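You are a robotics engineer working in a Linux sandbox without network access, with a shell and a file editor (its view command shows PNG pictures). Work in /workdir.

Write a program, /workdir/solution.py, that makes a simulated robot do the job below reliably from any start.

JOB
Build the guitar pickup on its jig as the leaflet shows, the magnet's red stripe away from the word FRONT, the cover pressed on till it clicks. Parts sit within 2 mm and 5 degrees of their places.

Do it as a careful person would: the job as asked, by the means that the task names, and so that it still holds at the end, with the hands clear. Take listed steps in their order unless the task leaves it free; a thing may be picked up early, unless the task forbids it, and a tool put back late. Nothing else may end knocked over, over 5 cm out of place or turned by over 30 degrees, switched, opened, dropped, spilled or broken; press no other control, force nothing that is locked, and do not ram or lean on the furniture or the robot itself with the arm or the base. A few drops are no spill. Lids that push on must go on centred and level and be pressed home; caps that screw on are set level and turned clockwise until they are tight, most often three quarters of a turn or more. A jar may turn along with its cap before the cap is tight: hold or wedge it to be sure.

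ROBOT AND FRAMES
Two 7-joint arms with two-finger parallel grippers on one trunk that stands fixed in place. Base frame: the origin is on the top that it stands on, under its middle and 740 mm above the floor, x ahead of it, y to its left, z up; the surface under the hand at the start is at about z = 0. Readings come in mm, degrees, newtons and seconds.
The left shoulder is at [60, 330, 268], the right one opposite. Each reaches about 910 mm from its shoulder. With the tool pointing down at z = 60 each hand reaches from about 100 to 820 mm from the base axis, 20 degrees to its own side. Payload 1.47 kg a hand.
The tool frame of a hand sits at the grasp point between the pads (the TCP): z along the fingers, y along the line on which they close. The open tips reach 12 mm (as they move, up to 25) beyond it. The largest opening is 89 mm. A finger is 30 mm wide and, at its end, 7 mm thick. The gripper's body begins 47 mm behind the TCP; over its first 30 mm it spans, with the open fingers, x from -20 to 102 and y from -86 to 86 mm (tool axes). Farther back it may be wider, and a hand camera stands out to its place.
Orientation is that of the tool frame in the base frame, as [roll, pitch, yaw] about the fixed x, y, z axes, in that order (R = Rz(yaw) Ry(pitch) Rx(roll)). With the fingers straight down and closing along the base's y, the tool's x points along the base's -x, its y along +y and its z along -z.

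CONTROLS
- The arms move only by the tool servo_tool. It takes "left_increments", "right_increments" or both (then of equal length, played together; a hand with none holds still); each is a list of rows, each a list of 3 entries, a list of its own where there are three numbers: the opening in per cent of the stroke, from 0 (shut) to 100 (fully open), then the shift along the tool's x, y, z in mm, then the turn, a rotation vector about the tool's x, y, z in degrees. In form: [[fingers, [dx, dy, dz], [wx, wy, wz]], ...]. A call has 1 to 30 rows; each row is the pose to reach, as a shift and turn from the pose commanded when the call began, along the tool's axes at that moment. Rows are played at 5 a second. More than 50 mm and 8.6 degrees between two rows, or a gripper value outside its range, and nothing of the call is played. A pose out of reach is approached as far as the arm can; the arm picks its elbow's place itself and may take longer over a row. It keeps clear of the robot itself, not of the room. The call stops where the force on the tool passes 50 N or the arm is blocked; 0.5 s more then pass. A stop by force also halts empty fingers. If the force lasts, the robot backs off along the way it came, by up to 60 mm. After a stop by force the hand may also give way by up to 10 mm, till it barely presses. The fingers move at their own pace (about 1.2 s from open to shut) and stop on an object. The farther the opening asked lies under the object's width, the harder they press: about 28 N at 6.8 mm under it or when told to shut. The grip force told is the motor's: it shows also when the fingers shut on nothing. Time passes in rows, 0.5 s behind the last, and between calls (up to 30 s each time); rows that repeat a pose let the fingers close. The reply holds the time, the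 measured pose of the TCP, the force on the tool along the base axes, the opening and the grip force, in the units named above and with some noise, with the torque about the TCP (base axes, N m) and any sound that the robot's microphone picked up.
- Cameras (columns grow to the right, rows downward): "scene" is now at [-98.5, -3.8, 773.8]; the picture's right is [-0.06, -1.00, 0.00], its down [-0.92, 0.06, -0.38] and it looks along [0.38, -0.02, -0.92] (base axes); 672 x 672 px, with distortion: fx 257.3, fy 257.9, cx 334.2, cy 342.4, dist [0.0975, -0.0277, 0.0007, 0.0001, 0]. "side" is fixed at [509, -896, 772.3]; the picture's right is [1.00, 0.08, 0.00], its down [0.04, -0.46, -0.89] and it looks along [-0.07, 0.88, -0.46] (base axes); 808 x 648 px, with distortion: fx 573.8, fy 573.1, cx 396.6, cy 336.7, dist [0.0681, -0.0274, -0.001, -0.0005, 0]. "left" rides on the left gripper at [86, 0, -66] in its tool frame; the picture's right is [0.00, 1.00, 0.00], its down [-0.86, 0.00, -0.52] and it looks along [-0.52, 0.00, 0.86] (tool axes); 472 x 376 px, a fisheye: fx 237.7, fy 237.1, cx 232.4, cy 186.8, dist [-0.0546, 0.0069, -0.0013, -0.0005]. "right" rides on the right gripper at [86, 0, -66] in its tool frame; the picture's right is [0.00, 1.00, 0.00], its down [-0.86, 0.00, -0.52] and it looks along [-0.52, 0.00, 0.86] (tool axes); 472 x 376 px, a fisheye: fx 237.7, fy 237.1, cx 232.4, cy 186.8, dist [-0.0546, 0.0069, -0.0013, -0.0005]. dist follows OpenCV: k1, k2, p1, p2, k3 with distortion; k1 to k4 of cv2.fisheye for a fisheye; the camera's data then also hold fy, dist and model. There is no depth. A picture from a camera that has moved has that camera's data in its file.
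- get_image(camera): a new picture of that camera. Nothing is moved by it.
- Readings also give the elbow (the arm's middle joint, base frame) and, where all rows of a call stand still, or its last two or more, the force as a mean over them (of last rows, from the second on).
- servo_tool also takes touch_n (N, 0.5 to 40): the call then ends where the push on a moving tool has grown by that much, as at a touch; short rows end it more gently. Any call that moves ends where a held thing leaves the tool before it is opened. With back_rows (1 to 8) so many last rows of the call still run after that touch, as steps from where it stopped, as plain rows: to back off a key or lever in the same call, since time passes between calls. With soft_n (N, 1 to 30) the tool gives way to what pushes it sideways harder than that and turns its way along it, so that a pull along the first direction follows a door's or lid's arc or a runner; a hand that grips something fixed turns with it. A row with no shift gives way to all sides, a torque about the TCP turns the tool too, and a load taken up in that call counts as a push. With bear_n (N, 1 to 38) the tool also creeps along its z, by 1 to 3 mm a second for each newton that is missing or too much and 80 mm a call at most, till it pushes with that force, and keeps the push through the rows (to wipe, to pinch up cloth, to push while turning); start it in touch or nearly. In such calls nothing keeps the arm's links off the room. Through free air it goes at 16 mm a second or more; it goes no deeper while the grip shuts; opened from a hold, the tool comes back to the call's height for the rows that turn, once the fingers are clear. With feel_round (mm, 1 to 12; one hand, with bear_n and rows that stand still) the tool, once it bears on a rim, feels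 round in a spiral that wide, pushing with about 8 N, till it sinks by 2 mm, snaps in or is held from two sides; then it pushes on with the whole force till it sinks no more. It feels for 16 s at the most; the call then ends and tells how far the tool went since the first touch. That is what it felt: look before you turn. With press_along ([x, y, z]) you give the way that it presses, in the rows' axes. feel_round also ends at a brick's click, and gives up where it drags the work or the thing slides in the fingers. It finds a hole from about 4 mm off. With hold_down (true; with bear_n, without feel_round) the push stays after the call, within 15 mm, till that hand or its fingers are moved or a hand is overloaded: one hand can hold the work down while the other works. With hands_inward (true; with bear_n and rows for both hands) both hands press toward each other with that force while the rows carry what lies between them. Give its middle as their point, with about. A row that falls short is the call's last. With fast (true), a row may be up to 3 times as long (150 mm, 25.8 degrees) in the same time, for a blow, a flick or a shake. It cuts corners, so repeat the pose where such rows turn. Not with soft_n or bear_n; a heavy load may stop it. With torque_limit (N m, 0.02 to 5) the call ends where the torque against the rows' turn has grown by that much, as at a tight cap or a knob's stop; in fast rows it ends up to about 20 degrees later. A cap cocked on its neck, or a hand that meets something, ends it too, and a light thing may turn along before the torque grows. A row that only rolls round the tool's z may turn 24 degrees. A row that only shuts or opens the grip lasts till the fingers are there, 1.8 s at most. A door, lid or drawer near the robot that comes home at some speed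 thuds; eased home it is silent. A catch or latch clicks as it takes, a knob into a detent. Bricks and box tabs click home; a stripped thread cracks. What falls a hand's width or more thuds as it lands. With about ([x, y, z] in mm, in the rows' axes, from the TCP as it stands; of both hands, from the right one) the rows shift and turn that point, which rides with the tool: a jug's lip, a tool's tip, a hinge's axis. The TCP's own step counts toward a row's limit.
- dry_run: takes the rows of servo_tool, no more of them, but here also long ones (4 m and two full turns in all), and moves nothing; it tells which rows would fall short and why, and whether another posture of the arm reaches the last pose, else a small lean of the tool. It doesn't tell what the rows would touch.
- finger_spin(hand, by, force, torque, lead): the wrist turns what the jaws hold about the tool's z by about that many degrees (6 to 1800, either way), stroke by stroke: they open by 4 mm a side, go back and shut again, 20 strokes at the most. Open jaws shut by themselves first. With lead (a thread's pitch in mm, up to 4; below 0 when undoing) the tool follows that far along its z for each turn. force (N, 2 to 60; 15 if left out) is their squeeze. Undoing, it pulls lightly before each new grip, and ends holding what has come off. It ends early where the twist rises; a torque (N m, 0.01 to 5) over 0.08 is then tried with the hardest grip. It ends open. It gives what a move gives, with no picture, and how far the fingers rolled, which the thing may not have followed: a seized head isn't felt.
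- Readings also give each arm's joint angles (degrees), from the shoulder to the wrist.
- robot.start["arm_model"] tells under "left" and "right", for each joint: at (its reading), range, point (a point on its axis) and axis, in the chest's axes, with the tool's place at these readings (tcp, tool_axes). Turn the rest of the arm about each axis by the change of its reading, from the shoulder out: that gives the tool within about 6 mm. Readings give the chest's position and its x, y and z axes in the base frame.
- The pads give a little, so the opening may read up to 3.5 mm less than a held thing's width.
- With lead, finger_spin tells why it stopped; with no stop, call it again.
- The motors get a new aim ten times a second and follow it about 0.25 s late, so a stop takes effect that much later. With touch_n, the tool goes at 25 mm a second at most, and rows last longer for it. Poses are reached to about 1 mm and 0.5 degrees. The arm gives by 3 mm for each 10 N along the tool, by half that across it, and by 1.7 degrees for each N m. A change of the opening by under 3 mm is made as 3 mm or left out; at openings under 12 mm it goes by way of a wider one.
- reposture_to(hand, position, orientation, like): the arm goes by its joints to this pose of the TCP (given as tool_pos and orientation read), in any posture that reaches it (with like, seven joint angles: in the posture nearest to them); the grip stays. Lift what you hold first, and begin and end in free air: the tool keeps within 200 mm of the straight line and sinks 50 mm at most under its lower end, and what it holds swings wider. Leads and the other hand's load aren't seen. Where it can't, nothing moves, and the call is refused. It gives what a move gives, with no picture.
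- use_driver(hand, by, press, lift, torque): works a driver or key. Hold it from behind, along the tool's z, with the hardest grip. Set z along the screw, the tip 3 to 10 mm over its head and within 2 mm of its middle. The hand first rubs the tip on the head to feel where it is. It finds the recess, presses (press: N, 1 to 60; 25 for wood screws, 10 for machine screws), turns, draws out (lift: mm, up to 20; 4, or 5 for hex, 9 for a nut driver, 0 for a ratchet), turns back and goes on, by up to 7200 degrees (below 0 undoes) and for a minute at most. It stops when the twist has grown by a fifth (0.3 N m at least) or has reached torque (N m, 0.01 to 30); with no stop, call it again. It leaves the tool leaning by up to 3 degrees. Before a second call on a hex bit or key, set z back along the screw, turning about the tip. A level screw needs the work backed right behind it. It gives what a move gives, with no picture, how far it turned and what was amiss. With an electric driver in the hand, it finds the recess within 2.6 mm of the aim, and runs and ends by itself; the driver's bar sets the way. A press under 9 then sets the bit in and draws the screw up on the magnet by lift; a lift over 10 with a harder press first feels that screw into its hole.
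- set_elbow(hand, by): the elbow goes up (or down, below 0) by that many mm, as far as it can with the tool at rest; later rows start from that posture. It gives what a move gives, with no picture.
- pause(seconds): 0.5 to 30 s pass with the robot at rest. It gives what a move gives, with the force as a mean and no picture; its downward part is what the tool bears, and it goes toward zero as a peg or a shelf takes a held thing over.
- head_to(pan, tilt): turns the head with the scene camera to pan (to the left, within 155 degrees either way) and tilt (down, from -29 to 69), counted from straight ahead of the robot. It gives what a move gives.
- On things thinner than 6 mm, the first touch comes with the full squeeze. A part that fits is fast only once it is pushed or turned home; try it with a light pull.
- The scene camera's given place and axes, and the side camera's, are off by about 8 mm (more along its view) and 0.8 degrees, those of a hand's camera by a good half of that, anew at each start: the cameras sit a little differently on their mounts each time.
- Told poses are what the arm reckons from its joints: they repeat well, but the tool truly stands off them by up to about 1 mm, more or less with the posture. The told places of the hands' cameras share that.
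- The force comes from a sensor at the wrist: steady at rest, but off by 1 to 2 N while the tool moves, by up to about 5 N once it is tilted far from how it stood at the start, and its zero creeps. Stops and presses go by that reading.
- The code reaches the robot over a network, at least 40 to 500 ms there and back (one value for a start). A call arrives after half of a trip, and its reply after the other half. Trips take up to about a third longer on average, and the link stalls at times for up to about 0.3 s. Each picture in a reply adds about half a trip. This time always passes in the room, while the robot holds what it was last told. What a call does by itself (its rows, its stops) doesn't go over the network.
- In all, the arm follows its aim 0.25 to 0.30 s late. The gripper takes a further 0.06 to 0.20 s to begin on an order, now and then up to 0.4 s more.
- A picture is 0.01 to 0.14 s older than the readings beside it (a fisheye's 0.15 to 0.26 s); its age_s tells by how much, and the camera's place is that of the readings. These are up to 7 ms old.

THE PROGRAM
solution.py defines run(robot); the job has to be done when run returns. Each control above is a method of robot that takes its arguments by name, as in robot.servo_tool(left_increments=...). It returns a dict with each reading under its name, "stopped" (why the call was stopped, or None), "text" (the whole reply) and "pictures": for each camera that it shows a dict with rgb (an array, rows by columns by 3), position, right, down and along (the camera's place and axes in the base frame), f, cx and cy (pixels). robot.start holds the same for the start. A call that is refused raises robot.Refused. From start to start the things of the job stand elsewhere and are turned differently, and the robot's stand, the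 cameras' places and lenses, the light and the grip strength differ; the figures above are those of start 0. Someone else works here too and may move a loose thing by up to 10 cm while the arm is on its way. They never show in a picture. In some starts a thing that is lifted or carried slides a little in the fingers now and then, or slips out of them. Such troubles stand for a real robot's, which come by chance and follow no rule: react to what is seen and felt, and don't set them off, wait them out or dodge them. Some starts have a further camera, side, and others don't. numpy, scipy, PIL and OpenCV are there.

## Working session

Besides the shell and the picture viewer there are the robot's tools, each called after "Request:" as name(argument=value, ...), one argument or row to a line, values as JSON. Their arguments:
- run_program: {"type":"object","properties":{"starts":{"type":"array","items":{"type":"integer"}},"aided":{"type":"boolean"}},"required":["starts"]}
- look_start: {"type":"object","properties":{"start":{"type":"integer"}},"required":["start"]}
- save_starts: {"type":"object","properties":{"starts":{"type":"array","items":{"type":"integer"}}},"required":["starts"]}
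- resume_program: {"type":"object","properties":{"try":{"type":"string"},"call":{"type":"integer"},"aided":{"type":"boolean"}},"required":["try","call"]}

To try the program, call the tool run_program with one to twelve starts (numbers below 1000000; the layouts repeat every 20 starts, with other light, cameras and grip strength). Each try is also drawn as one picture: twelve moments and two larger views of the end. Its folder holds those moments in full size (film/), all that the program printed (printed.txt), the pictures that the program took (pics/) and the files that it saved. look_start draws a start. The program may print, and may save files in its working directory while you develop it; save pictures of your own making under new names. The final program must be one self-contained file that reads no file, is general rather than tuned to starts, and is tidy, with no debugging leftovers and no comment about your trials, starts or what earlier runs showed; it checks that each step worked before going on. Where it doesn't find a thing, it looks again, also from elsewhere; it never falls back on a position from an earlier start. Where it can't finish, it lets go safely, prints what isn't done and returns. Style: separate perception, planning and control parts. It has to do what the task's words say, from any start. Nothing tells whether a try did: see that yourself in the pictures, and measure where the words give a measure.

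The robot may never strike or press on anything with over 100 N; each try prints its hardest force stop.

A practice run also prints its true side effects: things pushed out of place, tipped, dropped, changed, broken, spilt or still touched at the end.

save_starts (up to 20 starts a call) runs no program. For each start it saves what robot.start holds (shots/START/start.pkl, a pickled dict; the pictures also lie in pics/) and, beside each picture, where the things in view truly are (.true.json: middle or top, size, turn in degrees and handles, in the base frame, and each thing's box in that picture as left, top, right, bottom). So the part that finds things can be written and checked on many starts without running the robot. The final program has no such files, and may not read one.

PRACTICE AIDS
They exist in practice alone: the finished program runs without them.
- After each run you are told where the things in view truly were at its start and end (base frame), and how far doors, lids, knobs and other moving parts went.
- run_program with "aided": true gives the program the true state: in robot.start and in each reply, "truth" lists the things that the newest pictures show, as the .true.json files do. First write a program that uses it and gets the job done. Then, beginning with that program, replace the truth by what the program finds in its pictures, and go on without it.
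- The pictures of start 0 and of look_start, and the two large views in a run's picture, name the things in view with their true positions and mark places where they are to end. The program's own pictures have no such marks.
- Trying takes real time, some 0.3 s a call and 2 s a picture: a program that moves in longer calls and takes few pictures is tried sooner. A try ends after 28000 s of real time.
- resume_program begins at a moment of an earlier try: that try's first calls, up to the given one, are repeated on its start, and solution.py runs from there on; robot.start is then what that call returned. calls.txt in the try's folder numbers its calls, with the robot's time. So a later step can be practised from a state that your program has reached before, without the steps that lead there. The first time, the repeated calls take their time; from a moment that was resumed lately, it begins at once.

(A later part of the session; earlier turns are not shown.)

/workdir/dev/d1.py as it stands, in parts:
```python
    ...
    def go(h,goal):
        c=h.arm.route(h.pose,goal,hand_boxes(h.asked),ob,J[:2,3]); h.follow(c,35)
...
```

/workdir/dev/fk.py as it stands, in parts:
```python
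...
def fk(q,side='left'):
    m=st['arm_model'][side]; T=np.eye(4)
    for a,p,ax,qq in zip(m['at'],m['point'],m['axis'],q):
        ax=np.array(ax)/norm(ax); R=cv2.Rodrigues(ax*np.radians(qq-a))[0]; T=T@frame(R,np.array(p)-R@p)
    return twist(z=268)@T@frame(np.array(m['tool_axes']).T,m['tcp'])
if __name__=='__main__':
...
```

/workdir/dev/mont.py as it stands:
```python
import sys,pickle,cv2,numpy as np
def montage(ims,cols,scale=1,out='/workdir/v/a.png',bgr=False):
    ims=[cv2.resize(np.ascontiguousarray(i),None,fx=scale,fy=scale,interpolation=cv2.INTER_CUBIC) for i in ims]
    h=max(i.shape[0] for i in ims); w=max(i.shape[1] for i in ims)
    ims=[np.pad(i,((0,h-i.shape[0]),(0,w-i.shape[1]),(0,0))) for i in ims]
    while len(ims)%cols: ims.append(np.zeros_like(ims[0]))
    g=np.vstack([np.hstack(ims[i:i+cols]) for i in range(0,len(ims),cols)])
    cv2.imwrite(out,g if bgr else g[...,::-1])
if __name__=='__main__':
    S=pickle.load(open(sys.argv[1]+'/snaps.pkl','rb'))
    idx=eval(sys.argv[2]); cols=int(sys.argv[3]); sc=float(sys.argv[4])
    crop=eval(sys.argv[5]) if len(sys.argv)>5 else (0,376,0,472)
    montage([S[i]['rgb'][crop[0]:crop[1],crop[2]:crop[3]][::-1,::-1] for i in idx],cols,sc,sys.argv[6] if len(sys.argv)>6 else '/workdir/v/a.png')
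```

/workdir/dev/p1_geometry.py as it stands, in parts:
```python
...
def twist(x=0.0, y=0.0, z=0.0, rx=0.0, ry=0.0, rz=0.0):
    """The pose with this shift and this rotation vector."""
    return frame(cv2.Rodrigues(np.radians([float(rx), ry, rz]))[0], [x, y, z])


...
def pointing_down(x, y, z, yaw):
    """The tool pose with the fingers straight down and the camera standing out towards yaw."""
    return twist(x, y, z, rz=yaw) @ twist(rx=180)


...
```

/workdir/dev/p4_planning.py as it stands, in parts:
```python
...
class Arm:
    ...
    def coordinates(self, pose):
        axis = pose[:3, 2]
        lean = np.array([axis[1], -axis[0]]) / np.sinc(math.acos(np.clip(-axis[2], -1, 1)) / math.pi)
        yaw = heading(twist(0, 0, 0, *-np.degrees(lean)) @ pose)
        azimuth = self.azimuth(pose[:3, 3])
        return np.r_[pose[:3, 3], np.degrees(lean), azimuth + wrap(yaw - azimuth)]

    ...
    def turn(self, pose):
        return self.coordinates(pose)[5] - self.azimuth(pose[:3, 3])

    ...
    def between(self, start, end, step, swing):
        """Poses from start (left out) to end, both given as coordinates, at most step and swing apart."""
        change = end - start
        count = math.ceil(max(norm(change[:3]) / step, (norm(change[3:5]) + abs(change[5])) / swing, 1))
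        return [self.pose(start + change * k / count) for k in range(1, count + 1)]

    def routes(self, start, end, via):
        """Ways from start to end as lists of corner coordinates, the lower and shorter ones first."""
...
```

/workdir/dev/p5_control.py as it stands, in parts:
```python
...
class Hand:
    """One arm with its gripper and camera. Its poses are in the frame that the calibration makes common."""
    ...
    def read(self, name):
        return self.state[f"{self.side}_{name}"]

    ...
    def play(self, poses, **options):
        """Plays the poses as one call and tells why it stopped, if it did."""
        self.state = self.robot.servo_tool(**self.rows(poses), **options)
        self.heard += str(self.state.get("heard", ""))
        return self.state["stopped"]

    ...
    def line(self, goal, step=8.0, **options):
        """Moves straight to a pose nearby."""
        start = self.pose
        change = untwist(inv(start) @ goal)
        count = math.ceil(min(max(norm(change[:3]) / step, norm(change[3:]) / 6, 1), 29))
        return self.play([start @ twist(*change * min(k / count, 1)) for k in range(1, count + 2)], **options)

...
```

```bash
cd /workdir; cat dev/p3_vision.py dev/p4_planning.py
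```

```text
# ======================================================================================== perception

@dataclass
class Eye:
    """What the calibration finds for a hand: its camera's seat on the mount and the arm's offset."""
    mount: np.ndarray = field(default_factory=twist)
    shift: np.ndarray = field(default_factory=twist)


class View:
    """One picture of a hand's fisheye camera, with the told tool pose and opening at that time."""

    def __init__(self, picture, eye, tool, opening):
        self.image = picture["rgb"].astype(np.float32)
        axes = np.column_stack([picture["right"], picture["down"], picture["along"]])
        self.told = frame(Rotation.from_matrix(axes).as_matrix(), picture["position"])
        self.focal = np.array([picture["f"], picture.get("fy", picture["f"])])
        self.centre = np.array([picture["cx"], picture["cy"]])
        self.lens = [*picture["dist"][3::-1], 1.0]
        self.eye, self.tool, self.hand = eye, tool, hand_shape(opening)

    @property
    def camera(self):
        return self.eye.shift @ self.told @ self.eye.mount

    def pixels(self, points):
        """Pixels of points given in the camera's frame."""
        radius = np.hypot(points[..., 0], points[..., 1]) + 1e-9
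        ray = np.minimum(np.arctan2(radius, points[..., 2]), 1.5)
        bent = ray * np.polyval(self.lens, ray * ray)
        return points[..., :2] * (bent / radius)[..., None] * self.focal + self.centre

    def project(self, points):
        return self.pixels(apply(inv(self.camera), points))

    def sample(self, pixels, image=None):
        pixels = np.atleast_3d(pixels.T).T.astype(np.float32)
        return cv2.remap(self.image if image is None else image, pixels[..., 0], pixels[..., 1], cv2.INTER_CUBIC)

    def sees(self, points, others=()):
        """Which points lie in the picture, hidden neither by the hand nor by the other (shape, pose) pairs."""
        pixels = self.project(points)
        seen = (pixels > 4).all(1) & (pixels < np.array(self.image.shape[1::-1]) - 5).all(1)
        seen &= norm(pixels - self.centre, axis=1) < 0.97 * self.focal[0]
        for shape, pose in [*others, (self.hand, self.eye.shift @ self.tool)]:
            seen[seen] = ~shape.hides(apply(inv(pose), points[seen]), apply(inv(pose), self.camera[:3, 3]))
        return seen

    def outline(self, shape, pose, others=()):
        """The shape's edge points that show: their indices, pixels and normals in the picture."""
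        index = np.flatnonzero(shape.showing(apply(inv(pose), self.camera[:3, 3])))
        index = index[self.sees(apply(pose, shape.points[index]), others)]
        pixels = self.project(apply(pose, shape.points[index]))
        along = self.project(apply(pose, shape.points[index] + 0.1 * shape.tangents[index])) - pixels
        return index, pixels, along[:, ::-1] * [-1, 1] / (norm(along, axis=1)[:, None] + 1e-9)

    def edges(self, shape, pose, reach, others=()):
        """Looks up to reach pixels across each showing edge point for the picture's edge."""
        index, pixels, normals = self.outline(shape, pose, others)
        if not len(index):
            return Edges(index, pixels, normals, np.zeros(0), np.zeros(0))
        steps = np.arange(-reach - 1, reach + 1.01, 0.5)
        across = pixels[:, None] + steps[:, None] * normals[:, None]
        along = (normals[:, ::-1] * [1, -1])[:, None]
        profile = sum(self.sample(across + side * along) for side in (-1, 0, 1)) / 3
        slope = norm(profile[:, 2:] - profile[:, :-2], axis=2)
        before, here, after, steps = slope[:, :-2], slope[:, 1:-1], slope[:, 2:], steps[2:-2]
        merit = np.where((here >= before) & (here > after) & (here > 6), np.sqrt(here), 0)
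        merit = merit * np.exp(-(steps / reach) ** 2)
        best = np.arange(len(index)), merit.argmax(1)
        bend = np.minimum(before[best] - 2 * here[best] + after[best], -1e-6)
        offset = steps[best[1]] + np.clip(0.25 * (before[best] - after[best]) / bend, -0.25, 0.25)
        weight = np.where(merit[best] > 0, np.minimum(here[best] / 25, 1), 0)
        return Edges(index, pixels + offset[:, None] * normals, normals, offset, weight)


@dataclass
class Edges:
    """Edges found in a picture for the points of a shape."""
    index: np.ndarray
    pixels: np.ndarray
    normals: np.ndarray
    offset: np.ndarray
    weight: np.ndarray

    def misfit(self, view, shape, in_camera):
        return ((view.pixels(apply(in_camera, shape.points[self.index])) - self.pixels) * self.normals).sum(1)


def solve(misfit, weight, guess, spread, reach):
    """Robust least squares for parameters that are expected within spread of zero."""
    spread = np.asarray(spread, float)
    for _ in range(3):
        error = misfit(guess)
        slope = np.stack([(misfit(guess + 0.01 * unit) - error) / 0.01 for unit in np.eye(len(guess))], 1)
        trusted = slope * (weight / (1 + (error / max(reach / 4, 0.45)) ** 2))[:, None]
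        guess = guess - np.linalg.solve(trusted.T @ slope + np.diag(spread ** -2), trusted.T @ error + guess / spread ** 2)
    return guess


def refine(shape, pose, views, spread, reaches=(4, 3, 2, 2, 1.5), others=()):
    """The pose near the given one at which the shape's edges best match those in the views."""
    change = np.zeros(6)
    for reach in reaches:
        found = [view.edges(shape, pose @ twist(*change), reach, others) for view in views]
        in_cameras = [inv(view.camera) @ pose for view in views]

        def misfit(trial):
            moved = twist(*trial)
            return np.concatenate([e.misfit(v, shape, c @ moved) for e, v, c in zip(found, views, in_cameras)])

        change = solve(misfit, np.concatenate([e.weight for e in found]), change, spread, reach)
    return pose @ twist(*change)


def agreement(shape, pose, view, others=()):
    """The share of the shape's showing edge points that lie on an edge of the picture."""
    found = view.edges(shape, pose, 2.5, others)
    return float(((abs(found.offset) < 0.9) & (found.weight > 0)).sum() / max(len(found.index), 30))


def calibrate(shape, pose, views):
    """Finds how the camera sits on its mount, and the jig's pose, from views of the jig at a known height."""
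    spread = [20, 20, 0.01, 0.3, 0.3, 5] + [8, 8, 12, 1, 1, 1]
    change = np.zeros(12)
    for reach in (14, 12, 9, 7, 5, 4, 3, 2, 2, 1.5):
        found = [view.edges(shape, pose @ twist(*change[:6]), reach) for view in views]

        def misfit(trial):
            moved, mount = pose @ twist(*trial[:6]), twist(*trial[6:])
            return np.concatenate([e.misfit(v, shape, inv(v.told @ mount) @ moved) for e, v in zip(found, views)])

        change = solve(misfit, np.concatenate([e.weight for e in found]), change, spread, reach)
        views[0].eye.mount = twist(*change[6:])
    return pose @ twist(*change[:6])



# ======================================================================================== planning

class Obstacles:
    """Boxes that the hand has to keep clear of, each with its own margin."""

    def __init__(self, bodies):
        entries = [(inv(pose @ twist(*(low + high) / 2)), (high - low) / 2, margin)
                   for pose, boxes, margin in bodies for low, high in boxes]
        self.into, self.half, self.margin = map(np.array, zip(*entries))

    def clearance(self, poses, boxes):
        """For each pose, how far the boxes that ride on it stay outside the margins (separating axes)."""
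        relative = self.into @ np.asarray(poses)[:, None]
        turn, shift = relative[..., :3, :3], relative[..., None, :3, 3]
        moving = turn.swapaxes(-1, -2)
        fixed = np.broadcast_to(np.eye(3), turn.shape)
        axes = np.concatenate([fixed, moving, *(np.cross(unit, moving) for unit in np.eye(3))], -2)
        length = norm(axes, axis=-1, keepdims=True)
        axes = np.where(length > 1e-4, axes / np.maximum(length, 1e-4), [0, 0, 1]).swapaxes(-1, -2)
        apart = abs((boxes.mean(1) @ moving + shift) @ axes)
        apart -= (boxes[:, 1] - boxes[:, 0]) / 2 @ abs(moving @ axes) + self.half[:, None] @ abs(axes)
        return (apart.max(-1).min(-1) - self.margin).min(-1)


class Arm:
    """Describes tool poses by position, yaw and lean, with the yaw counted the way the wrist can turn."""

    TURN_LIMIT = 148.0

    def __init__(self, shoulder):
        self.shoulder = np.array(shoulder[:2], float)

    def azimuth(self, position):
        return math.degrees(math.atan2(*(position[:2] - self.shoulder)[::-1]))

    def reach(self, position):
        return norm(position[:2] - self.shoulder)

    def coordinates(self, pose):
        axis = pose[:3, 2]
        lean = np.array([axis[1], -axis[0]]) / np.sinc(math.acos(np.clip(-axis[2], -1, 1)) / math.pi)
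        yaw = heading(twist(0, 0, 0, *-np.degrees(lean)) @ pose)
        azimuth = self.azimuth(pose[:3, 3])
        return np.r_[pose[:3, 3], np.degrees(lean), azimuth + wrap(yaw - azimuth)]

    @staticmethod
    def pose(coordinates):
        return twist(*coordinates[:5]) @ pointing_down(0, 0, 0, coordinates[5])

    def turn(self, pose):
        return self.coordinates(pose)[5] - self.azimuth(pose[:3, 3])

    def comfortable(self, pose):
        """Whether the wrist stays off its stops and off the stretched posture in which it would flip over."""
        reach = self.reach(pose[:3, 3])
        outward = (pose[:2, 3] - self.shoulder) / reach
        lean_in = math.degrees(math.atan2(pose[:2, 2] @ outward, -pose[2, 2]))
        return 230 < reach < 740 and lean_in < 0.04 * reach - 5 and abs(self.turn(pose)) < self.TURN_LIMIT

    def between(self, start, end, step, swing):
        """Poses from start (left out) to end, both given as coordinates, at most step and swing apart."""
        change = end - start
        count = math.ceil(max(norm(change[:3]) / step, (norm(change[3:5]) + abs(change[5])) / swing, 1))
        return [self.pose(start + change * k / count) for k in range(1, count + 1)]

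    def routes(self, start, end, via):
        """Ways from start to end as lists of corner coordinates, the lower and shorter ones first."""
        yield [start, end]
        for rise in (0, 8, 16, 24, 35, 50, 80, 130):
            height = max(start[2], end[2]) + rise
            here, there, over = ([x, y, height, 0, 0] for x, y in (start[:2], end[:2], via))
            for middle in ([], [(here, end)], [(there, start)], [(over, start), (over, end)]):
                corners = [np.r_[place, source[5]] for place, source in [(here, start), *middle, (there, end)]]
                yield [start, *corners, end]

    def route(self, start, end, boxes, obstacles, via):
        """The corners of a clear way from one pose to another, or None."""
        needed = min(4.0, *obstacles.clearance([start, end], boxes) - 0.3)
        for corners in self.routes(self.coordinates(start), self.coordinates(end), via):
            legs = (self.between(a, b, 8, 5) for a, b in zip(corners, corners[1:]))
            if all(obstacles.clearance(leg, boxes).min() >= needed and
                   all(abs(self.turn(pose)) < self.TURN_LIMIT + 10 for pose in leg[::3]) for leg in legs):
                return corners
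        return None
```

```bash
cd /workdir; cat dev/p5_control.py dev/d1.py dev/lib.py
```

```text
# ======================================================================================== control

class Hand:
    """One arm with its gripper and camera. Its poses are in the frame that the calibration makes common."""

    FULL = 88.9

    def __init__(self, robot, side):
        self.robot, self.side, self.state = robot, side, robot.start
        self.arm = Arm(robot.start["arm_model"][side]["point"][0])
        self.eye = Eye()
        self.asked = self.FULL
        self.heard = ""

    def read(self, name):
        return self.state[f"{self.side}_{name}"]

    @property
    def told(self):
        return frame(Rotation.from_euler("xyz", self.read("orientation"), degrees=True).as_matrix(), self.read("tool_pos"))

    @property
    def pose(self):
        return self.eye.shift @ self.told

    @property
    def opening(self):
        return self.read("gripper_width")

    @property
    def force(self):
        return np.array(self.read("force"))

    def rows(self, poses):
        here, percent = inv(self.pose), float(np.clip(100 * self.asked / self.FULL, 0, 100))
        changes = (untwist(here @ pose).tolist() for pose in poses)
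        return {f"{self.side}_increments": [[percent, change[:3], change[3:]] for change in changes]}

    def play(self, poses, **options):
        """Plays the poses as one call and tells why it stopped, if it did."""
        self.state = self.robot.servo_tool(**self.rows(poses), **options)
        self.heard += str(self.state.get("heard", ""))
        return self.state["stopped"]

    def can_follow(self, corners):
        """Asks the robot whether the arm gets through these corner coordinates."""
        poses = [pose for a, b in zip(corners, corners[1:]) for pose in self.arm.between(a, b, 200, 50)]
        return "short" not in self.robot.dry_run(**self.rows(poses[:30]))["text"]

    def follow(self, corners, step):
        for start, end in zip(corners, corners[1:]):
            if norm(end - start) < 1:
                continue
            poses = self.arm.between(start, end, step, 7.5)
            for first in range(0, len(poses), 18):
                chunk = poses[first:first + 18]
                stopped = self.play(chunk + chunk[-1:])
                if stopped or gap(self.pose, chunk[-1])[0] > 8:
                    raise Trouble(f"the {self.side} hand did not get through: {stopped}")

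    def line(self, goal, step=8.0, **options):
        """Moves straight to a pose nearby."""
        start = self.pose
        change = untwist(inv(start) @ goal)
        count = math.ceil(min(max(norm(change[:3]) / step, norm(change[3:]) / 6, 1), 29))
        return self.play([start @ twist(*change * min(k / count, 1)) for k in range(1, count + 2)], **options)

    def grip(self, opening):
        self.asked = opening
        self.play([self.pose] * 5)

    def lower(self, goal, direction, limit):
        """Steps along the direction to the goal, correcting sideways; tells whether it was pushed back first."""
        rest = self.force
        for _ in range(40):
            here = self.pose
            miss = goal[:3, 3] - here[:3, 3]
            left = miss @ direction
            if left < 0.7:
                return False
            step = 0.45 * (miss - left * direction) + direction * left / max(1, round(left / 1.5 - 0.2))
            turn = 0.45 * untwist(inv(here) @ goal)[3:]
            if self.play([twist(*step) @ here @ twist(0, 0, 0, *turn)]) or (rest - self.force) @ direction > limit:
                return True
        return True

    def look(self):
        picture = self.robot.get_image(camera=self.side)["pictures"][self.side]
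        return View(picture, self.eye, self.told, self.opening)

import pickle
SH=[]
def snap(hand,tag):
    o=hand.robot.get_image(camera=hand.side); p=o['pictures'][hand.side]
    SH.append(dict(p,tag=tag,side=hand.side,tool=hand.told,opening=hand.opening,truth=o.get('truth')))
def truth(state,name):
    for t in state['truth']:
        if t['name']==name: return t
def run(robot):
    st=robot.start; L,R=Hand(robot,'left'),Hand(robot,'right'); meta={}
    def part(n):
        t=truth(st,n); return twist(*t['centre'][:2],t['foot_top_z'][0],rz=t['yaw'])
    J=part('pickup jig'); F=part('guitar pickup leaflet')@twist(y=-96,rx=-LEAFLET_SLOPE)
    ob=Obstacles([(twist(),MAST,8),(twist(),TABLE,0),(J,np.array([[(-65,-40,0),(65,40,28)],[(-210,-110,-9),(210,110,20)]],float),1),(F,np.array([[(-215,0,-20),(215,30,320)]],float),6)])
    def go(h,goal):
        c=h.arm.route(h.pose,goal,hand_boxes(h.asked),ob,J[:2,3]); h.follow(c,35)
    for h,s in ((L,1),(R,-1)): go(h,pointing_down(220,150*s,230,180)) if abs(h.pose[1,3])<abs((R if h is L else L).pose[1,3]) else None
    for h,s in ((L,1),(R,-1)): go(h,pointing_down(220,150*s,230,180))
    for h in (L,R): snap(h,'over')
    park={L:pointing_down(300,420,280,-90),R:pointing_down(300,-420,280,90)}
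    go(L,park[L])
    names=['pickup baseplate','bar magnet','black coil bobbin','cream coil bobbin','pickup cover']
    for h,s in ((R,1),(L,-1)):
        x,y=J[:2,3]; az=h.arm.azimuth(J[:3,3])
        h.asked=20; go(h,pointing_down(x,y,70,180)); h.line(pointing_down(x,y,52,180),1.5,touch_n=3); meta[h.side]=h.pose[2,3]-tip_reach(20)
        h.line(twist(z=22)@h.pose); h.asked=88.9
        for turn,back,z in [(135,10,82),(90,0,190),(45,10,82),(-45,10,82),(-90,0,190),(-135,10,82)]:
            go(h,pointing_down(x,y,z,az+turn*s)@twist(back)); snap(h,'cal')
        for n in names:
            P=part(n); cost=lambda g:abs(g.arm.reach(P[:3,3])-430)
            if min((L,R),key=cost) is not h: continue
            now=h.arm.turn(h.pose); C=[]
            for t in range(-135,136,15):
                for z in (58,85):
                    G=pointing_down(*P[:2,3],P[2,3]+z,h.arm.azimuth(P[:3,3])+t)@twist(10)
                    if ob.clearance([G],hand_boxes(88.9))[0]>3: C.append((t,z,G))
            pairs=[(abs(a[0]-now)+abs(a[0]-b[0])+3*(a[1]+b[1]),i,j) for i,a in enumerate(C) for j,b in enumerate(C) if abs(a[0]-b[0])>=75]
            _,i,j=min(pairs)
            for k in (i,j):
                try: go(h,C[k][2])
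                except Exception as e: print(n,'ERR',e,C[k][:2])
                snap(h,n)
        go(h,park[h])
    pickle.dump(dict(shots=SH,pad=meta,truth=st['truth']),open('data.pkl','wb'))
    print(meta)
import sys,pickle,os
_d=os.path.dirname(os.path.abspath(__file__))
for _f in os.environ.get('PARTS','p1_geometry p2_models p3_vision').split():
    exec(compile(open(f'{_d}/{_f}.py').read(),f'{_d}/{_f}.py','exec'))
sys.path.insert(0,_d)
from mont import montage
np.set_printoptions(suppress=True,precision=2,linewidth=200)
def show(T): return np.round(np.r_[T[:3,3],Rotation.from_matrix(T[:3,:3]).as_euler('xyz',degrees=True)],2)
def snaps(run):
    S=pickle.load(open(f'/workdir/runs/{run}/snaps.pkl','rb'))
    mounts={s['side']:s['mount'] for s in S if s['mount'] is not None}
    return S,[View(s,s['tool'],s['opening'],mounts.get(s['side'])) for s in S]
def overlay(view,things,zoom=6,pad=12,others=(),box=None,dots=True,gain=1.0):
    pts=[view.outline(s,p,[o for o in [*things,*others] if o[0] is not s or o[1] is not p])[1] for s,p in things]
    allp=np.vstack(pts)
    if box is None:
        lo=np.maximum(allp.min(0)-pad,0).astype(int); hi=(allp.max(0)+pad).astype(int)
    else: lo,hi=np.array(box[:2]),np.array(box[2:])
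    im=np.clip(255*(view.image[lo[1]:hi[1],lo[0]:hi[0]]/255)**(1/gain),0,255).astype(np.uint8)
    im=cv2.resize(im,None,fx=zoom,fy=zoom,interpolation=cv2.INTER_CUBIC)
    if dots:
      for k,p in enumerate(pts):
        for q in p:
            cv2.circle(im,tuple(np.round(((q-lo+0.5)*zoom-0.5)*16).astype(int)),20,[(0,255,0),(255,0,255),(0,255,255),(255,255,0)][k%4],-1,cv2.LINE_AA,4)
    return np.ascontiguousarray(im[::-1,::-1])
```

```bash
cd /workdir; python3 - <<'E'
s=open('dev/p4_planning.py').read()
s=s.replace("""        for corners in self.routes(self.coordinates(start), self.coordinates(end), via):
""","""        limit = max(self.TURN_LIMIT, abs(self.turn(start))) + 10
        for corners in self.routes(self.coordinates(start), self.coordinates(end), via):
""").replace("abs(self.turn(pose)) < self.TURN_LIMIT + 10 for","abs(self.turn(pose)) < limit for")
open('dev/p4_planning.py','w').write(s)
E
cat dev/p1_geometry.py dev/p2_models.py dev/p3_vision.py dev/p4_planning.py dev/p5_control.py dev/d1.py > solution.py
cat dev/mont.py
cat > dev/s2.py <<'E'
exec(open('/workdir/dev/lib.py').read().replace('__file__',"'/workdir/dev/lib.py'"))
D=pickle.load(open(f'/workdir/runs/{sys.argv[1]}/data.pkl','rb'))
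ims=[np.ascontiguousarray(s['rgb'][::-1,::-1]) for s in D['shots']]
print([(s['tag'],s['side']) for s in D['shots']])
rows=[np.hstack(ims[i:i+4]) for i in range(0,12,4)]
cv2.imwrite('/workdir/v/a.png',np.vstack(rows)[...,::-1])
E
python3 dev/s2.py 012_start20
```

```text
import sys,pickle,cv2,numpy as np
def montage(ims,cols,scale=1,out='/workdir/v/a.png',bgr=False):
    ims=[cv2.resize(np.ascontiguousarray(i),None,fx=scale,fy=scale,interpolation=cv2.INTER_CUBIC) for i in ims]
    h=max(i.shape[0] for i in ims); w=max(i.shape[1] for i in ims)
    ims=[np.pad(i,((0,h-i.shape[0]),(0,w-i.shape[1]),(0,0))) for i in ims]
    while len(ims)%cols: ims.append(np.zeros_like(ims[0]))
    g=np.vstack([np.hstack(ims[i:i+cols]) for i in range(0,len(ims),cols)])
    cv2.imwrite(out,g if bgr else g[...,::-1])
if __name__=='__main__':
    S=pickle.load(open(sys.argv[1]+'/snaps.pkl','rb'))
    idx=eval(sys.argv[2]); cols=int(sys.argv[3]); sc=float(sys.argv[4])
    crop=eval(sys.argv[5]) if len(sys.argv)>5 else (0,376,0,472)
    montage([S[i]['rgb'][crop[0]:crop[1],crop[2]:crop[3]][::-1,::-1] for i in idx],cols,sc,sys.argv[6] if len(sys.argv)>6 else '/workdir/v/a.png')
[('over', 'left'), ('over', 'right'), ('cal', 'right'), ('cal', 'right'), ('cal', 'right'), ('cal', 'right'), ('cal', 'right'), ('cal', 'right'), ('pickup baseplate', 'right'), ('pickup baseplate', 'right'), ('bar magnet', 'right'), ('bar magnet', 'right'), ('black coil bobbin', 'right'), ('black coil bobbin', 'right'), ('cal', 'left'), ('cal', 'left'), ('cal', 'left'), ('cal', 'left'), ('cal', 'left'), ('cal', 'left'), ('cream coil bobbin', 'left'), ('cream coil bobbin', 'left'), ('pickup cover', 'left'), ('pickup cover', 'left')]
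```

View /workdir/v/a.png

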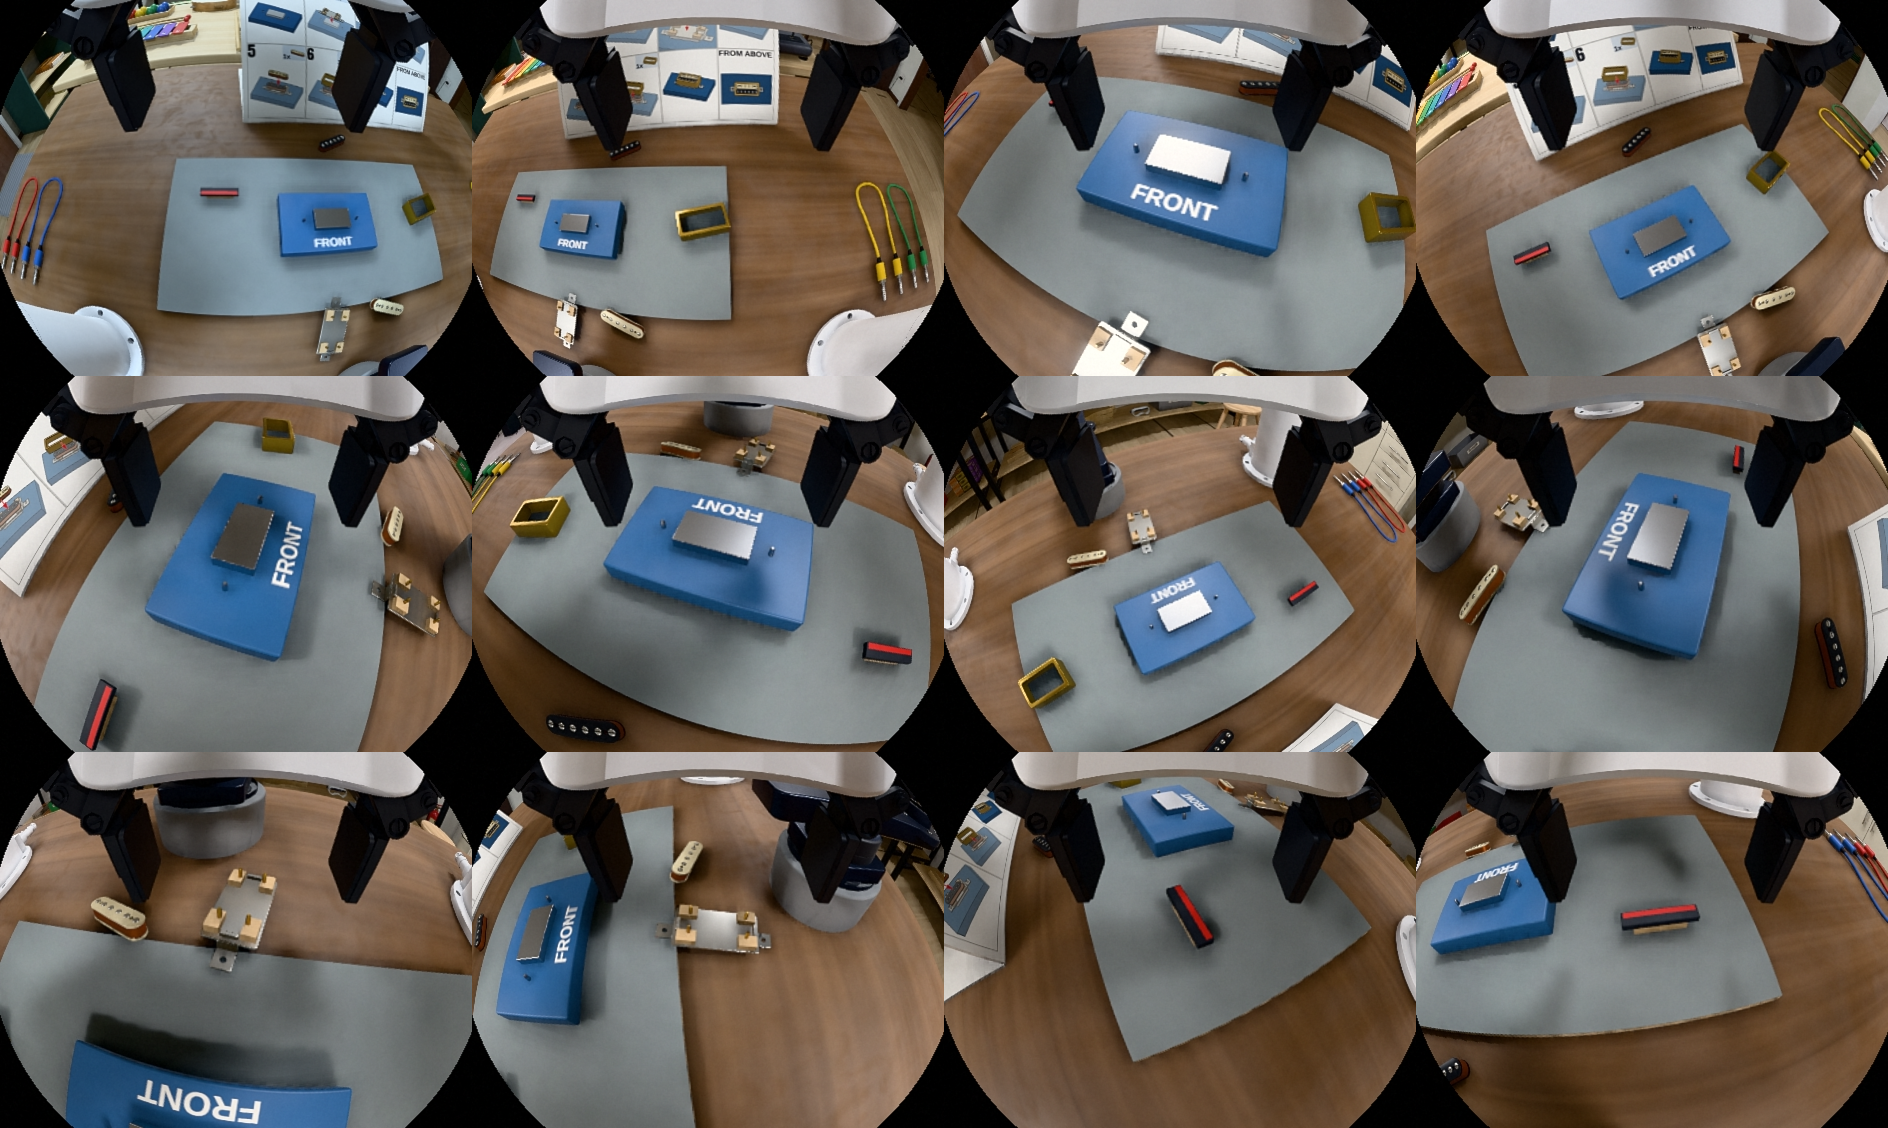

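Request:
run_program(
  starts=[22,38],
  aided=true,
)

```text
start 22: the program crashed; ended at 7 s after 5 calls; force stops 0; side effects: none; picture: runs/015_start22/film.png
truly, at the start (base frame, mm): pickup baseplate middle [113.0, 228.0, 11.0], turned -84.0 degrees; bar magnet middle [290.0, 180.0, 20.0], turned 90.0 degrees; black coil bobbin middle [404.0, 150.0, 6.0], turned 42.0 degrees; cream coil bobbin middle [156.0, -131.0, 15.0], turned 21.0 degrees; pickup cover middle [243.0, -132.0, 19.0], turned -56.0 degrees; guitar pickup leaflet middle [548.0, 63.0, 133.0], turned -89.0 degrees; pickup jig middle [245.0, 40.0, 22.0], turned -90.0 degrees; pickup work board middle [245.0, 40.0, 9.0], turned -90.0 degrees; blue pedal lead middle [264.0, 503.0, 4.0]; drum pad set volume knob middle [761.0, -220.0, 84.0], turned to 0.0 degrees (shut 0.0, open 270.0); blue patch plug middle [155.0, 482.0, 7.0], turned -90.0 degrees; red pedal lead middle [264.0, 587.0, 4.0]; blue patch plug middle [155.0, 524.0, 7.0], turned -90.0 degrees; red patch plug middle [155.0, 566.0, 7.0], turned -90.0 degrees
truly, at the end (base frame, mm): pickup baseplate middle [113.0, 228.0, 11.0], turned -84.0 degrees; bar magnet middle [290.0, 180.0, 20.0], turned 90.0 degrees; black coil bobbin middle [404.0, 150.0, 6.0], turned 42.0 degrees; cream coil bobbin middle [156.0, -131.0, 15.0], turned 21.0 degrees; pickup cover middle [243.0, -132.0, 19.0], turned -56.0 degrees; pickup jig middle [245.0, 40.0, 22.0], turned -90.0 degrees; pickup work board middle [245.0, 40.0, 9.0], turned -90.0 degrees; yellow patch plug middle [155.0, -402.0, 7.0], turned -90.0 degrees; blue patch plug middle [155.0, 482.0, 7.0], turned -90.0 degrees; yellow pedal lead middle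 [264.0, -423.0, 4.0]; blue pedal lead middle [264.0, 503.0, 4.0]; yellow patch plug middle [155.0, -444.0, 7.0], turned -90.0 degrees; guitar pickup leaflet middle [548.0, 63.0, 133.0], turned -89.0 degrees; blue patch plug middle [155.0, 524.0, 7.0], turned -90.0 degrees; green patch plug middle [155.0, -486.0, 7.0], turned -90.0 degrees; red patch plug middle [155.0, 566.0, 7.0], turned -90.0 degrees
truly, parts that move: drum pad set volume knob turns from 0 (shut) to 270 (open) degrees: 0 at the start, 0 to 0 on the way, 0 at the end
Traceback (most recent call last):
  File "solution.py", line 578, in run
    go(L,park[L])
    ~~^^^^^^^^^^^
  File "solution.py", line 573, in go
    c=h.arm.route(h.pose,goal,hand_boxes(h.asked),ob,J[:2,3]); h.follow(c,35)
                                                               ~~~~~~~~^^^^^^
  File "solution.py", line 526, in follow
    raise Trouble(f"the {self.side} hand did not get through: {stopped}")
<run_path>.Trouble: the left hand did not get through: None

start 38: the program ran to its end; ended at 103 s after 60 calls; force stops 0; side effects: none; picture: runs/015_start38/film.png
truly, at the start (base frame, mm): pickup baseplate middle [220.0, -69.0, 20.0], turned 174.0 degrees; bar magnet middle [340.0, 230.0, 20.0], turned 90.0 degrees; black coil bobbin middle [404.0, 213.0, 15.0], turned -1.0 degrees; cream coil bobbin middle [161.0, 219.0, 6.0], turned -98.0 degrees; pickup cover middle [317.0, -100.0, 19.0], turned 145.0 degrees; guitar pickup leaflet middle [593.0, 94.0, 133.0], turned -85.0 degrees; pickup jig middle [295.0, 90.0, 22.0], turned -90.0 degrees; pickup work board middle [295.0, 90.0, 9.0], turned -90.0 degrees; blue pedal lead middle [314.0, 553.0, 4.0]; red pedal lead middle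 [314.0, 637.0, 4.0]; blue patch plug middle [205.0, 532.0, 7.0], turned -90.0 degrees; blue patch plug middle [205.0, 574.0, 7.0], turned -90.0 degrees; drum pad set volume knob middle [811.0, -170.0, 84.0], turned to 0.0 degrees (shut 0.0, open 270.0)
truly, at the end (base frame, mm): pickup baseplate middle [220.0, -69.0, 20.0], turned 175.0 degrees; bar magnet middle [340.0, 230.0, 20.0], turned 90.0 degrees; black coil bobbin middle [404.0, 213.0, 15.0], turned -1.0 degrees; cream coil bobbin middle [161.0, 219.0, 6.0], turned -98.0 degrees; pickup cover middle [317.0, -100.0, 19.0], turned 145.0 degrees; green pedal lead middle [314.0, -457.0, 4.0]; yellow pedal lead middle [314.0, -373.0, 4.0]; green patch plug middle [205.0, -436.0, 7.0], turned -90.0 degrees; yellow patch plug middle [205.0, -394.0, 7.0], turned -90.0 degrees; green patch plug middle [205.0, -478.0, 7.0], turned -90.0 degrees; yellow patch plug middle [205.0, -352.0, 7.0], turned -90.0 degrees; blue patch plug middle [205.0, 532.0, 7.0], turned -90.0 degrees; blue pedal lead middle [314.0, 553.0, 4.0]; blue patch plug middle [205.0, 574.0, 7.0], turned -90.0 degrees; red patch plug middle [205.0, 616.0, 7.0], turned -90.0 degrees; red pedal lead middle [314.0, 637.0, 4.0]
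truly, parts that move: drum pad set volume knob turns from 0 (shut) to 270 (open) degrees: 0 at the start, 0 to 0 on the way, 0 at the end
{'right': np.float64(34.8), 'left': np.float64(34.6)}
```

```bash
cd /workdir; cut -c1-900 runs/015_start22/calls.txt | tail -12; ls runs/015_start22 runs/015_start22/film
```

```text
1 2.5 s servo_tool
2 5.0 s servo_tool
3 5.1 s get_image
4 5.3 s get_image
5 7.0 s servo_tool
runs/015_start22:
calls.txt
film
film.png
pics
printed.txt
solution.py

runs/015_start22/film:
00_0s.png
01_0s.png
02_0s.png
03_5s.png
04_5s.png
05_5s.png
06_5s.png
07_5s.png
08_5s.png
09_7s.png
10_7s.png
11_7s.png
```

View /workdir/runs/015_start22/film.png

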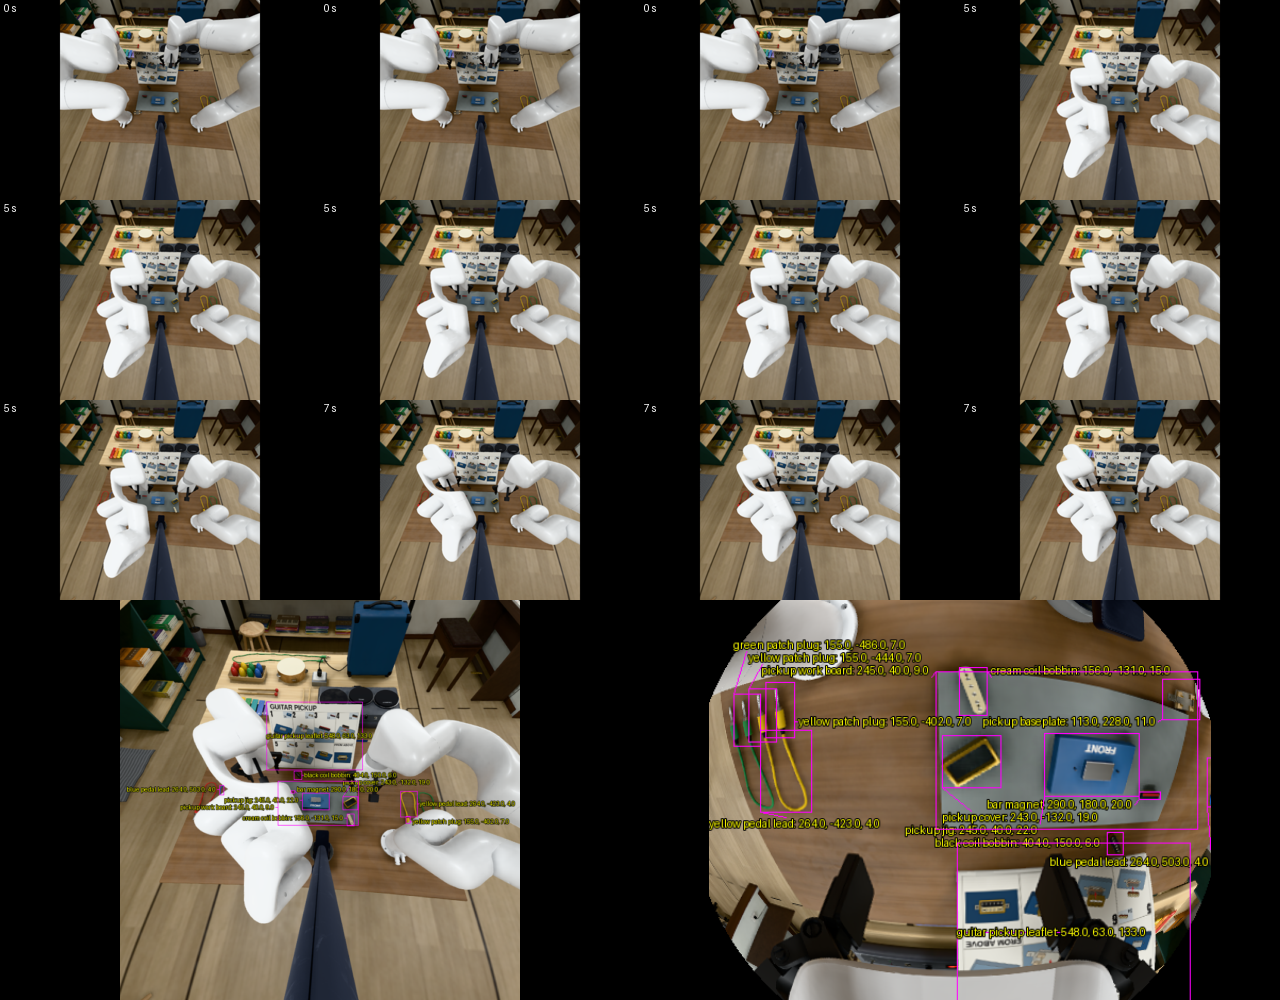

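```bash
cd /workdir; cat > dev/d2.py <<'E'

def run(robot):
    st=robot.start
    print({k:v for k,v in st.items() if k.startswith('left')})
    robot.start.setdefault('arm_model',{'left':{'point':[[60,330,0]]}})
    L=Hand(robot,'left')
    a,b=L.arm.coordinates(L.pose),L.arm.coordinates(pointing_down(300,420,280,-90)); print(a,b)
    poses=L.arm.between(a,b,35,7.5)
    print(robot.dry_run(**L.rows(poses))['text'][:900])
    for i in range(0,len(poses),3):
        L.play(poses[i:i+3]+poses[i:i+3][-1:]); print(np.round(poses[i:i+3][-1][:3,3]),L.read('tool_pos'),L.read('joint angles'),L.read('elbow'),L.state['text'][:300])
E
cat dev/p1_geometry.py dev/p2_models.py dev/p3_vision.py dev/p4_planning.py dev/p5_control.py dev/d2.py > solution.py
```

```text
(no output)
```

Request:
resume_program(
  try="runs/015_start22",
  call=2,
)

```text
start 22: the program crashed; ended at 8 s after 4 calls; force stops 0; side effects: none; picture: runs/016_start22/film.png
truly, at the start (base frame, mm): pickup baseplate middle [113.0, 228.0, 11.0], turned -84.0 degrees; bar magnet middle [290.0, 180.0, 20.0], turned 90.0 degrees; black coil bobbin middle [404.0, 150.0, 6.0], turned 42.0 degrees; cream coil bobbin middle [156.0, -131.0, 15.0], turned 21.0 degrees; pickup cover middle [243.0, -132.0, 19.0], turned -56.0 degrees; guitar pickup leaflet middle [548.0, 63.0, 133.0], turned -89.0 degrees; pickup jig middle [245.0, 40.0, 22.0], turned -90.0 degrees; pickup work board middle [245.0, 40.0, 9.0], turned -90.0 degrees; blue pedal lead middle [264.0, 503.0, 4.0]; drum pad set volume knob middle [761.0, -220.0, 84.0], turned to 0.0 degrees (shut 0.0, open 270.0); blue patch plug middle [155.0, 482.0, 7.0], turned -90.0 degrees; red pedal lead middle [264.0, 587.0, 4.0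]; blue patch plug middle [155.0, 524.0, 7.0], turned -90.0 degrees; red patch plug middle [155.0, 566.0, 7.0], turned -90.0 degrees
truly, at the end (base frame, mm): pickup baseplate middle [113.0, 228.0, 11.0], turned -84.0 degrees; bar magnet middle [290.0, 180.0, 20.0], turned 90.0 degrees; black coil bobbin middle [404.0, 150.0, 6.0], turned 42.0 degrees; cream coil bobbin middle [156.0, -131.0, 15.0], turned 21.0 degrees; pickup cover middle [243.0, -132.0, 19.0], turned -56.0 degrees; pickup jig middle [245.0, 40.0, 22.0], turned -90.0 degrees; pickup work board middle [245.0, 40.0, 9.0], turned -90.0 degrees; yellow patch plug middle [155.0, -402.0, 7.0], turned -90.0 degrees; blue patch plug middle [155.0, 482.0, 7.0], turned -90.0 degrees; yellow pedal lead middle [264.0, -423.0, 4.0]; blue pedal lead middle [264.0, 503.0, 4.0]; yellow patch plug middle [155.0, -444.0, 7.0], turned -90.0 degrees; guitar pickup leaflet middle [548.0, 63.0, 133.0], turned -89.0 degrees; blue patch plug middle [155.0, 524.0, 7.0], turned -90.0 degrees; green patch plug middle [155.0, -486.0, 7.0], turned -90.0 degrees; red patch plug middle [155.0, 566.0, 7.0], turned -90.0 degrees
truly, parts that move: drum pad set volume knob turns from 0 (shut) to 270 (open) degrees: 0 at the start, 0 to 0 on the way, 0 at the end
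[219.6, 150.1, 230.1], 'left_orientation': [180.0, 0.1, 179.9], 'left_force': [-0.1, -0.1, -0.3], 'left_torque': [0.0, -0.02, -0.01], 'left_gripper_width': 88.8, 'left_gripper_force': 0.1, 'left_joint angles': [-34.3, -90.1, 45.0, 149.0, 49.4, 111.4, 168.7], 'left_elbow': [-161.0, 134.1, 305.0], "left joints allow a turn about the tool's z of": [360.0, 0.0]}
[ 2.19600000e+02  1.50100000e+02  2.30100000e+02 -1.74532837e-04
 -9.99998477e-02 -1.80100000e+02] [ 3.00000000e+02  4.20000000e+02  2.80000000e+02 -4.29649529e-31
  7.01670930e-15 -9.00000000e+01]
left hand would fall short: row 5, 6, 7, 8, 9, 10, 11, 12, 13 (row 5: the arm would meet the robot's body; short by 25.0 mm and 8.0 degrees; another posture of the arm reaches the last pose)
[238. 212. 242.] [238.1, 212.5, 241.8] [-44.9, -89.4, 39.9, 150.9, 43.4, 111.3, 175.4] [-122.9, 100.1, 311.1] t: 6.5
left_tool_pos: [238.1, 212.5, 241.8]
left_orientation: [179.9, 0.1, -159.1]
left_force: [0.0, 0.0, -0.2]
left_torque: [0.0, 0.01, 0.0]
left_gripper_width: 88.8
left_gripper_force: 0.0
left_joint angles: [-44.9, -89.4, 39.9, 150.9, 43.4, 111.3, 175.4]
left_elbow: [-122.9, 100.1, 311.1]
right_t
[257. 275. 253.] [244.1, 231.7, 245.3] [-50.9, -90.1, 38.6, 150.9, 42.7, 112.4, 175.4] [-99.0, 82.0, 307.9] t: 7.6
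left_tool_pos: [244.1, 231.7, 245.3]
left_orientation: [-179.8, 0.0, -153.0]
left_force: [-0.2, 0.0, -0.1]
left_torque: [-0.01, -0.03, -0.01]
left_gripper_width: 88.8
left_gripper_force: 0.1
left_joint angles: [-50.9, -90.1, 38.6, 150.9, 42.7, 112.4, 175.4]
left_elbow: [-99.0, 82.0, 307.9]
le
Traceback (most recent call last):
  File "solution.py", line 567, in run
    L.play(poses[i:i+3]+poses[i:i+3][-1:]); print(np.round(poses[i:i+3][-1][:3,3]),L.read('tool_pos'),L.read('joint angles'),L.read('elbow'),L.state['text'][:300])
    ~~~~~~^^^^^^^^^^^^^^^^^^^^^^^^^^^^^^^^
  File "solution.py", line 508, in play
    self.state = self.robot.servo_tool(**self.rows(poses), **options)
                 ~~~~~~~~~~~~~~~~~~~~~^^^^^^^^^^^^^^^^^^^^^^^^^^^^^^^
Refused: row 1 steps farther than a row can; nothing moved
```

```bash
cd /workdir; python3 - <<'E'
s=open('dev/p4_planning.py').read()
s=s.replace("""        limit = max(self.TURN_LIMIT, abs(self.turn(start))) + 10
""","").replace("abs(self.turn(pose)) < limit for","abs(self.turn(pose)) < self.TURN_LIMIT + 10 for")
open('dev/p4_planning.py','w').write(s)
s=open('dev/p5_control.py').read()
s=s.replace('''    def grip(self, opening):''','''    def unwind(self):
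        """Lifts the hand a little and rolls the wrist away from the stop that it is nearer to."""
        model = self.robot.start["arm_model"][self.side]
        sense = np.dot(model["axis"][6], model["tool_axes"][2])
        self.line(twist(-20, 0, 20) @ self.pose @ twist(rz=-math.copysign(70, sense * self.read("joint angles")[6])))

    def grip(self, opening):''')
open('dev/p5_control.py','w').write(s)
s=open('dev/d1.py').read()
s=s.replace("    for h,s in ((L,1),(R,-1)): go(h,pointing_down(220,150*s,230,180)) if","    for h in (L,R): h.unwind()\n    for h,s in ((L,1),(R,-1)): go(h,pointing_down(220,150*s,230,180)) if")
s=s.replace("opening=hand.opening,","opening=hand.opening,joints=hand.read('joint angles'),")
open('dev/d1.py','w').write(s)
import pickle
st=pickle.load(open('shots/18/start.pkl','rb'))
for k in ('left','right'): print(st['arm_model'][k]['axis'][6],st['arm_model'][k]['tool_axes'],st['arm_model'][k]['at'])
E
cat dev/p1_geometry.py dev/p2_models.py dev/p3_vision.py dev/p4_planning.py dev/p5_control.py dev/d1.py > solution.py
```

```text
[0.0009, -0.0028, 1.0] [[-1.0, -0.0055, 0.0008], [-0.0055, 1.0, 0.0028], [-0.0009, 0.0028, -1.0]] [-66.69, -15.64, 47.21, 122.37, 12.07, 68.82, 155.34]
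[-0.0011, -0.0003, -1.0] [[-1.0, 0.0024, 0.0011], [0.0024, 1.0, -0.0003], [-0.0011, -0.0003, -1.0]] [37.56, -11.32, 1.42, 117.41, 0.32, 73.97, -140.99]
```

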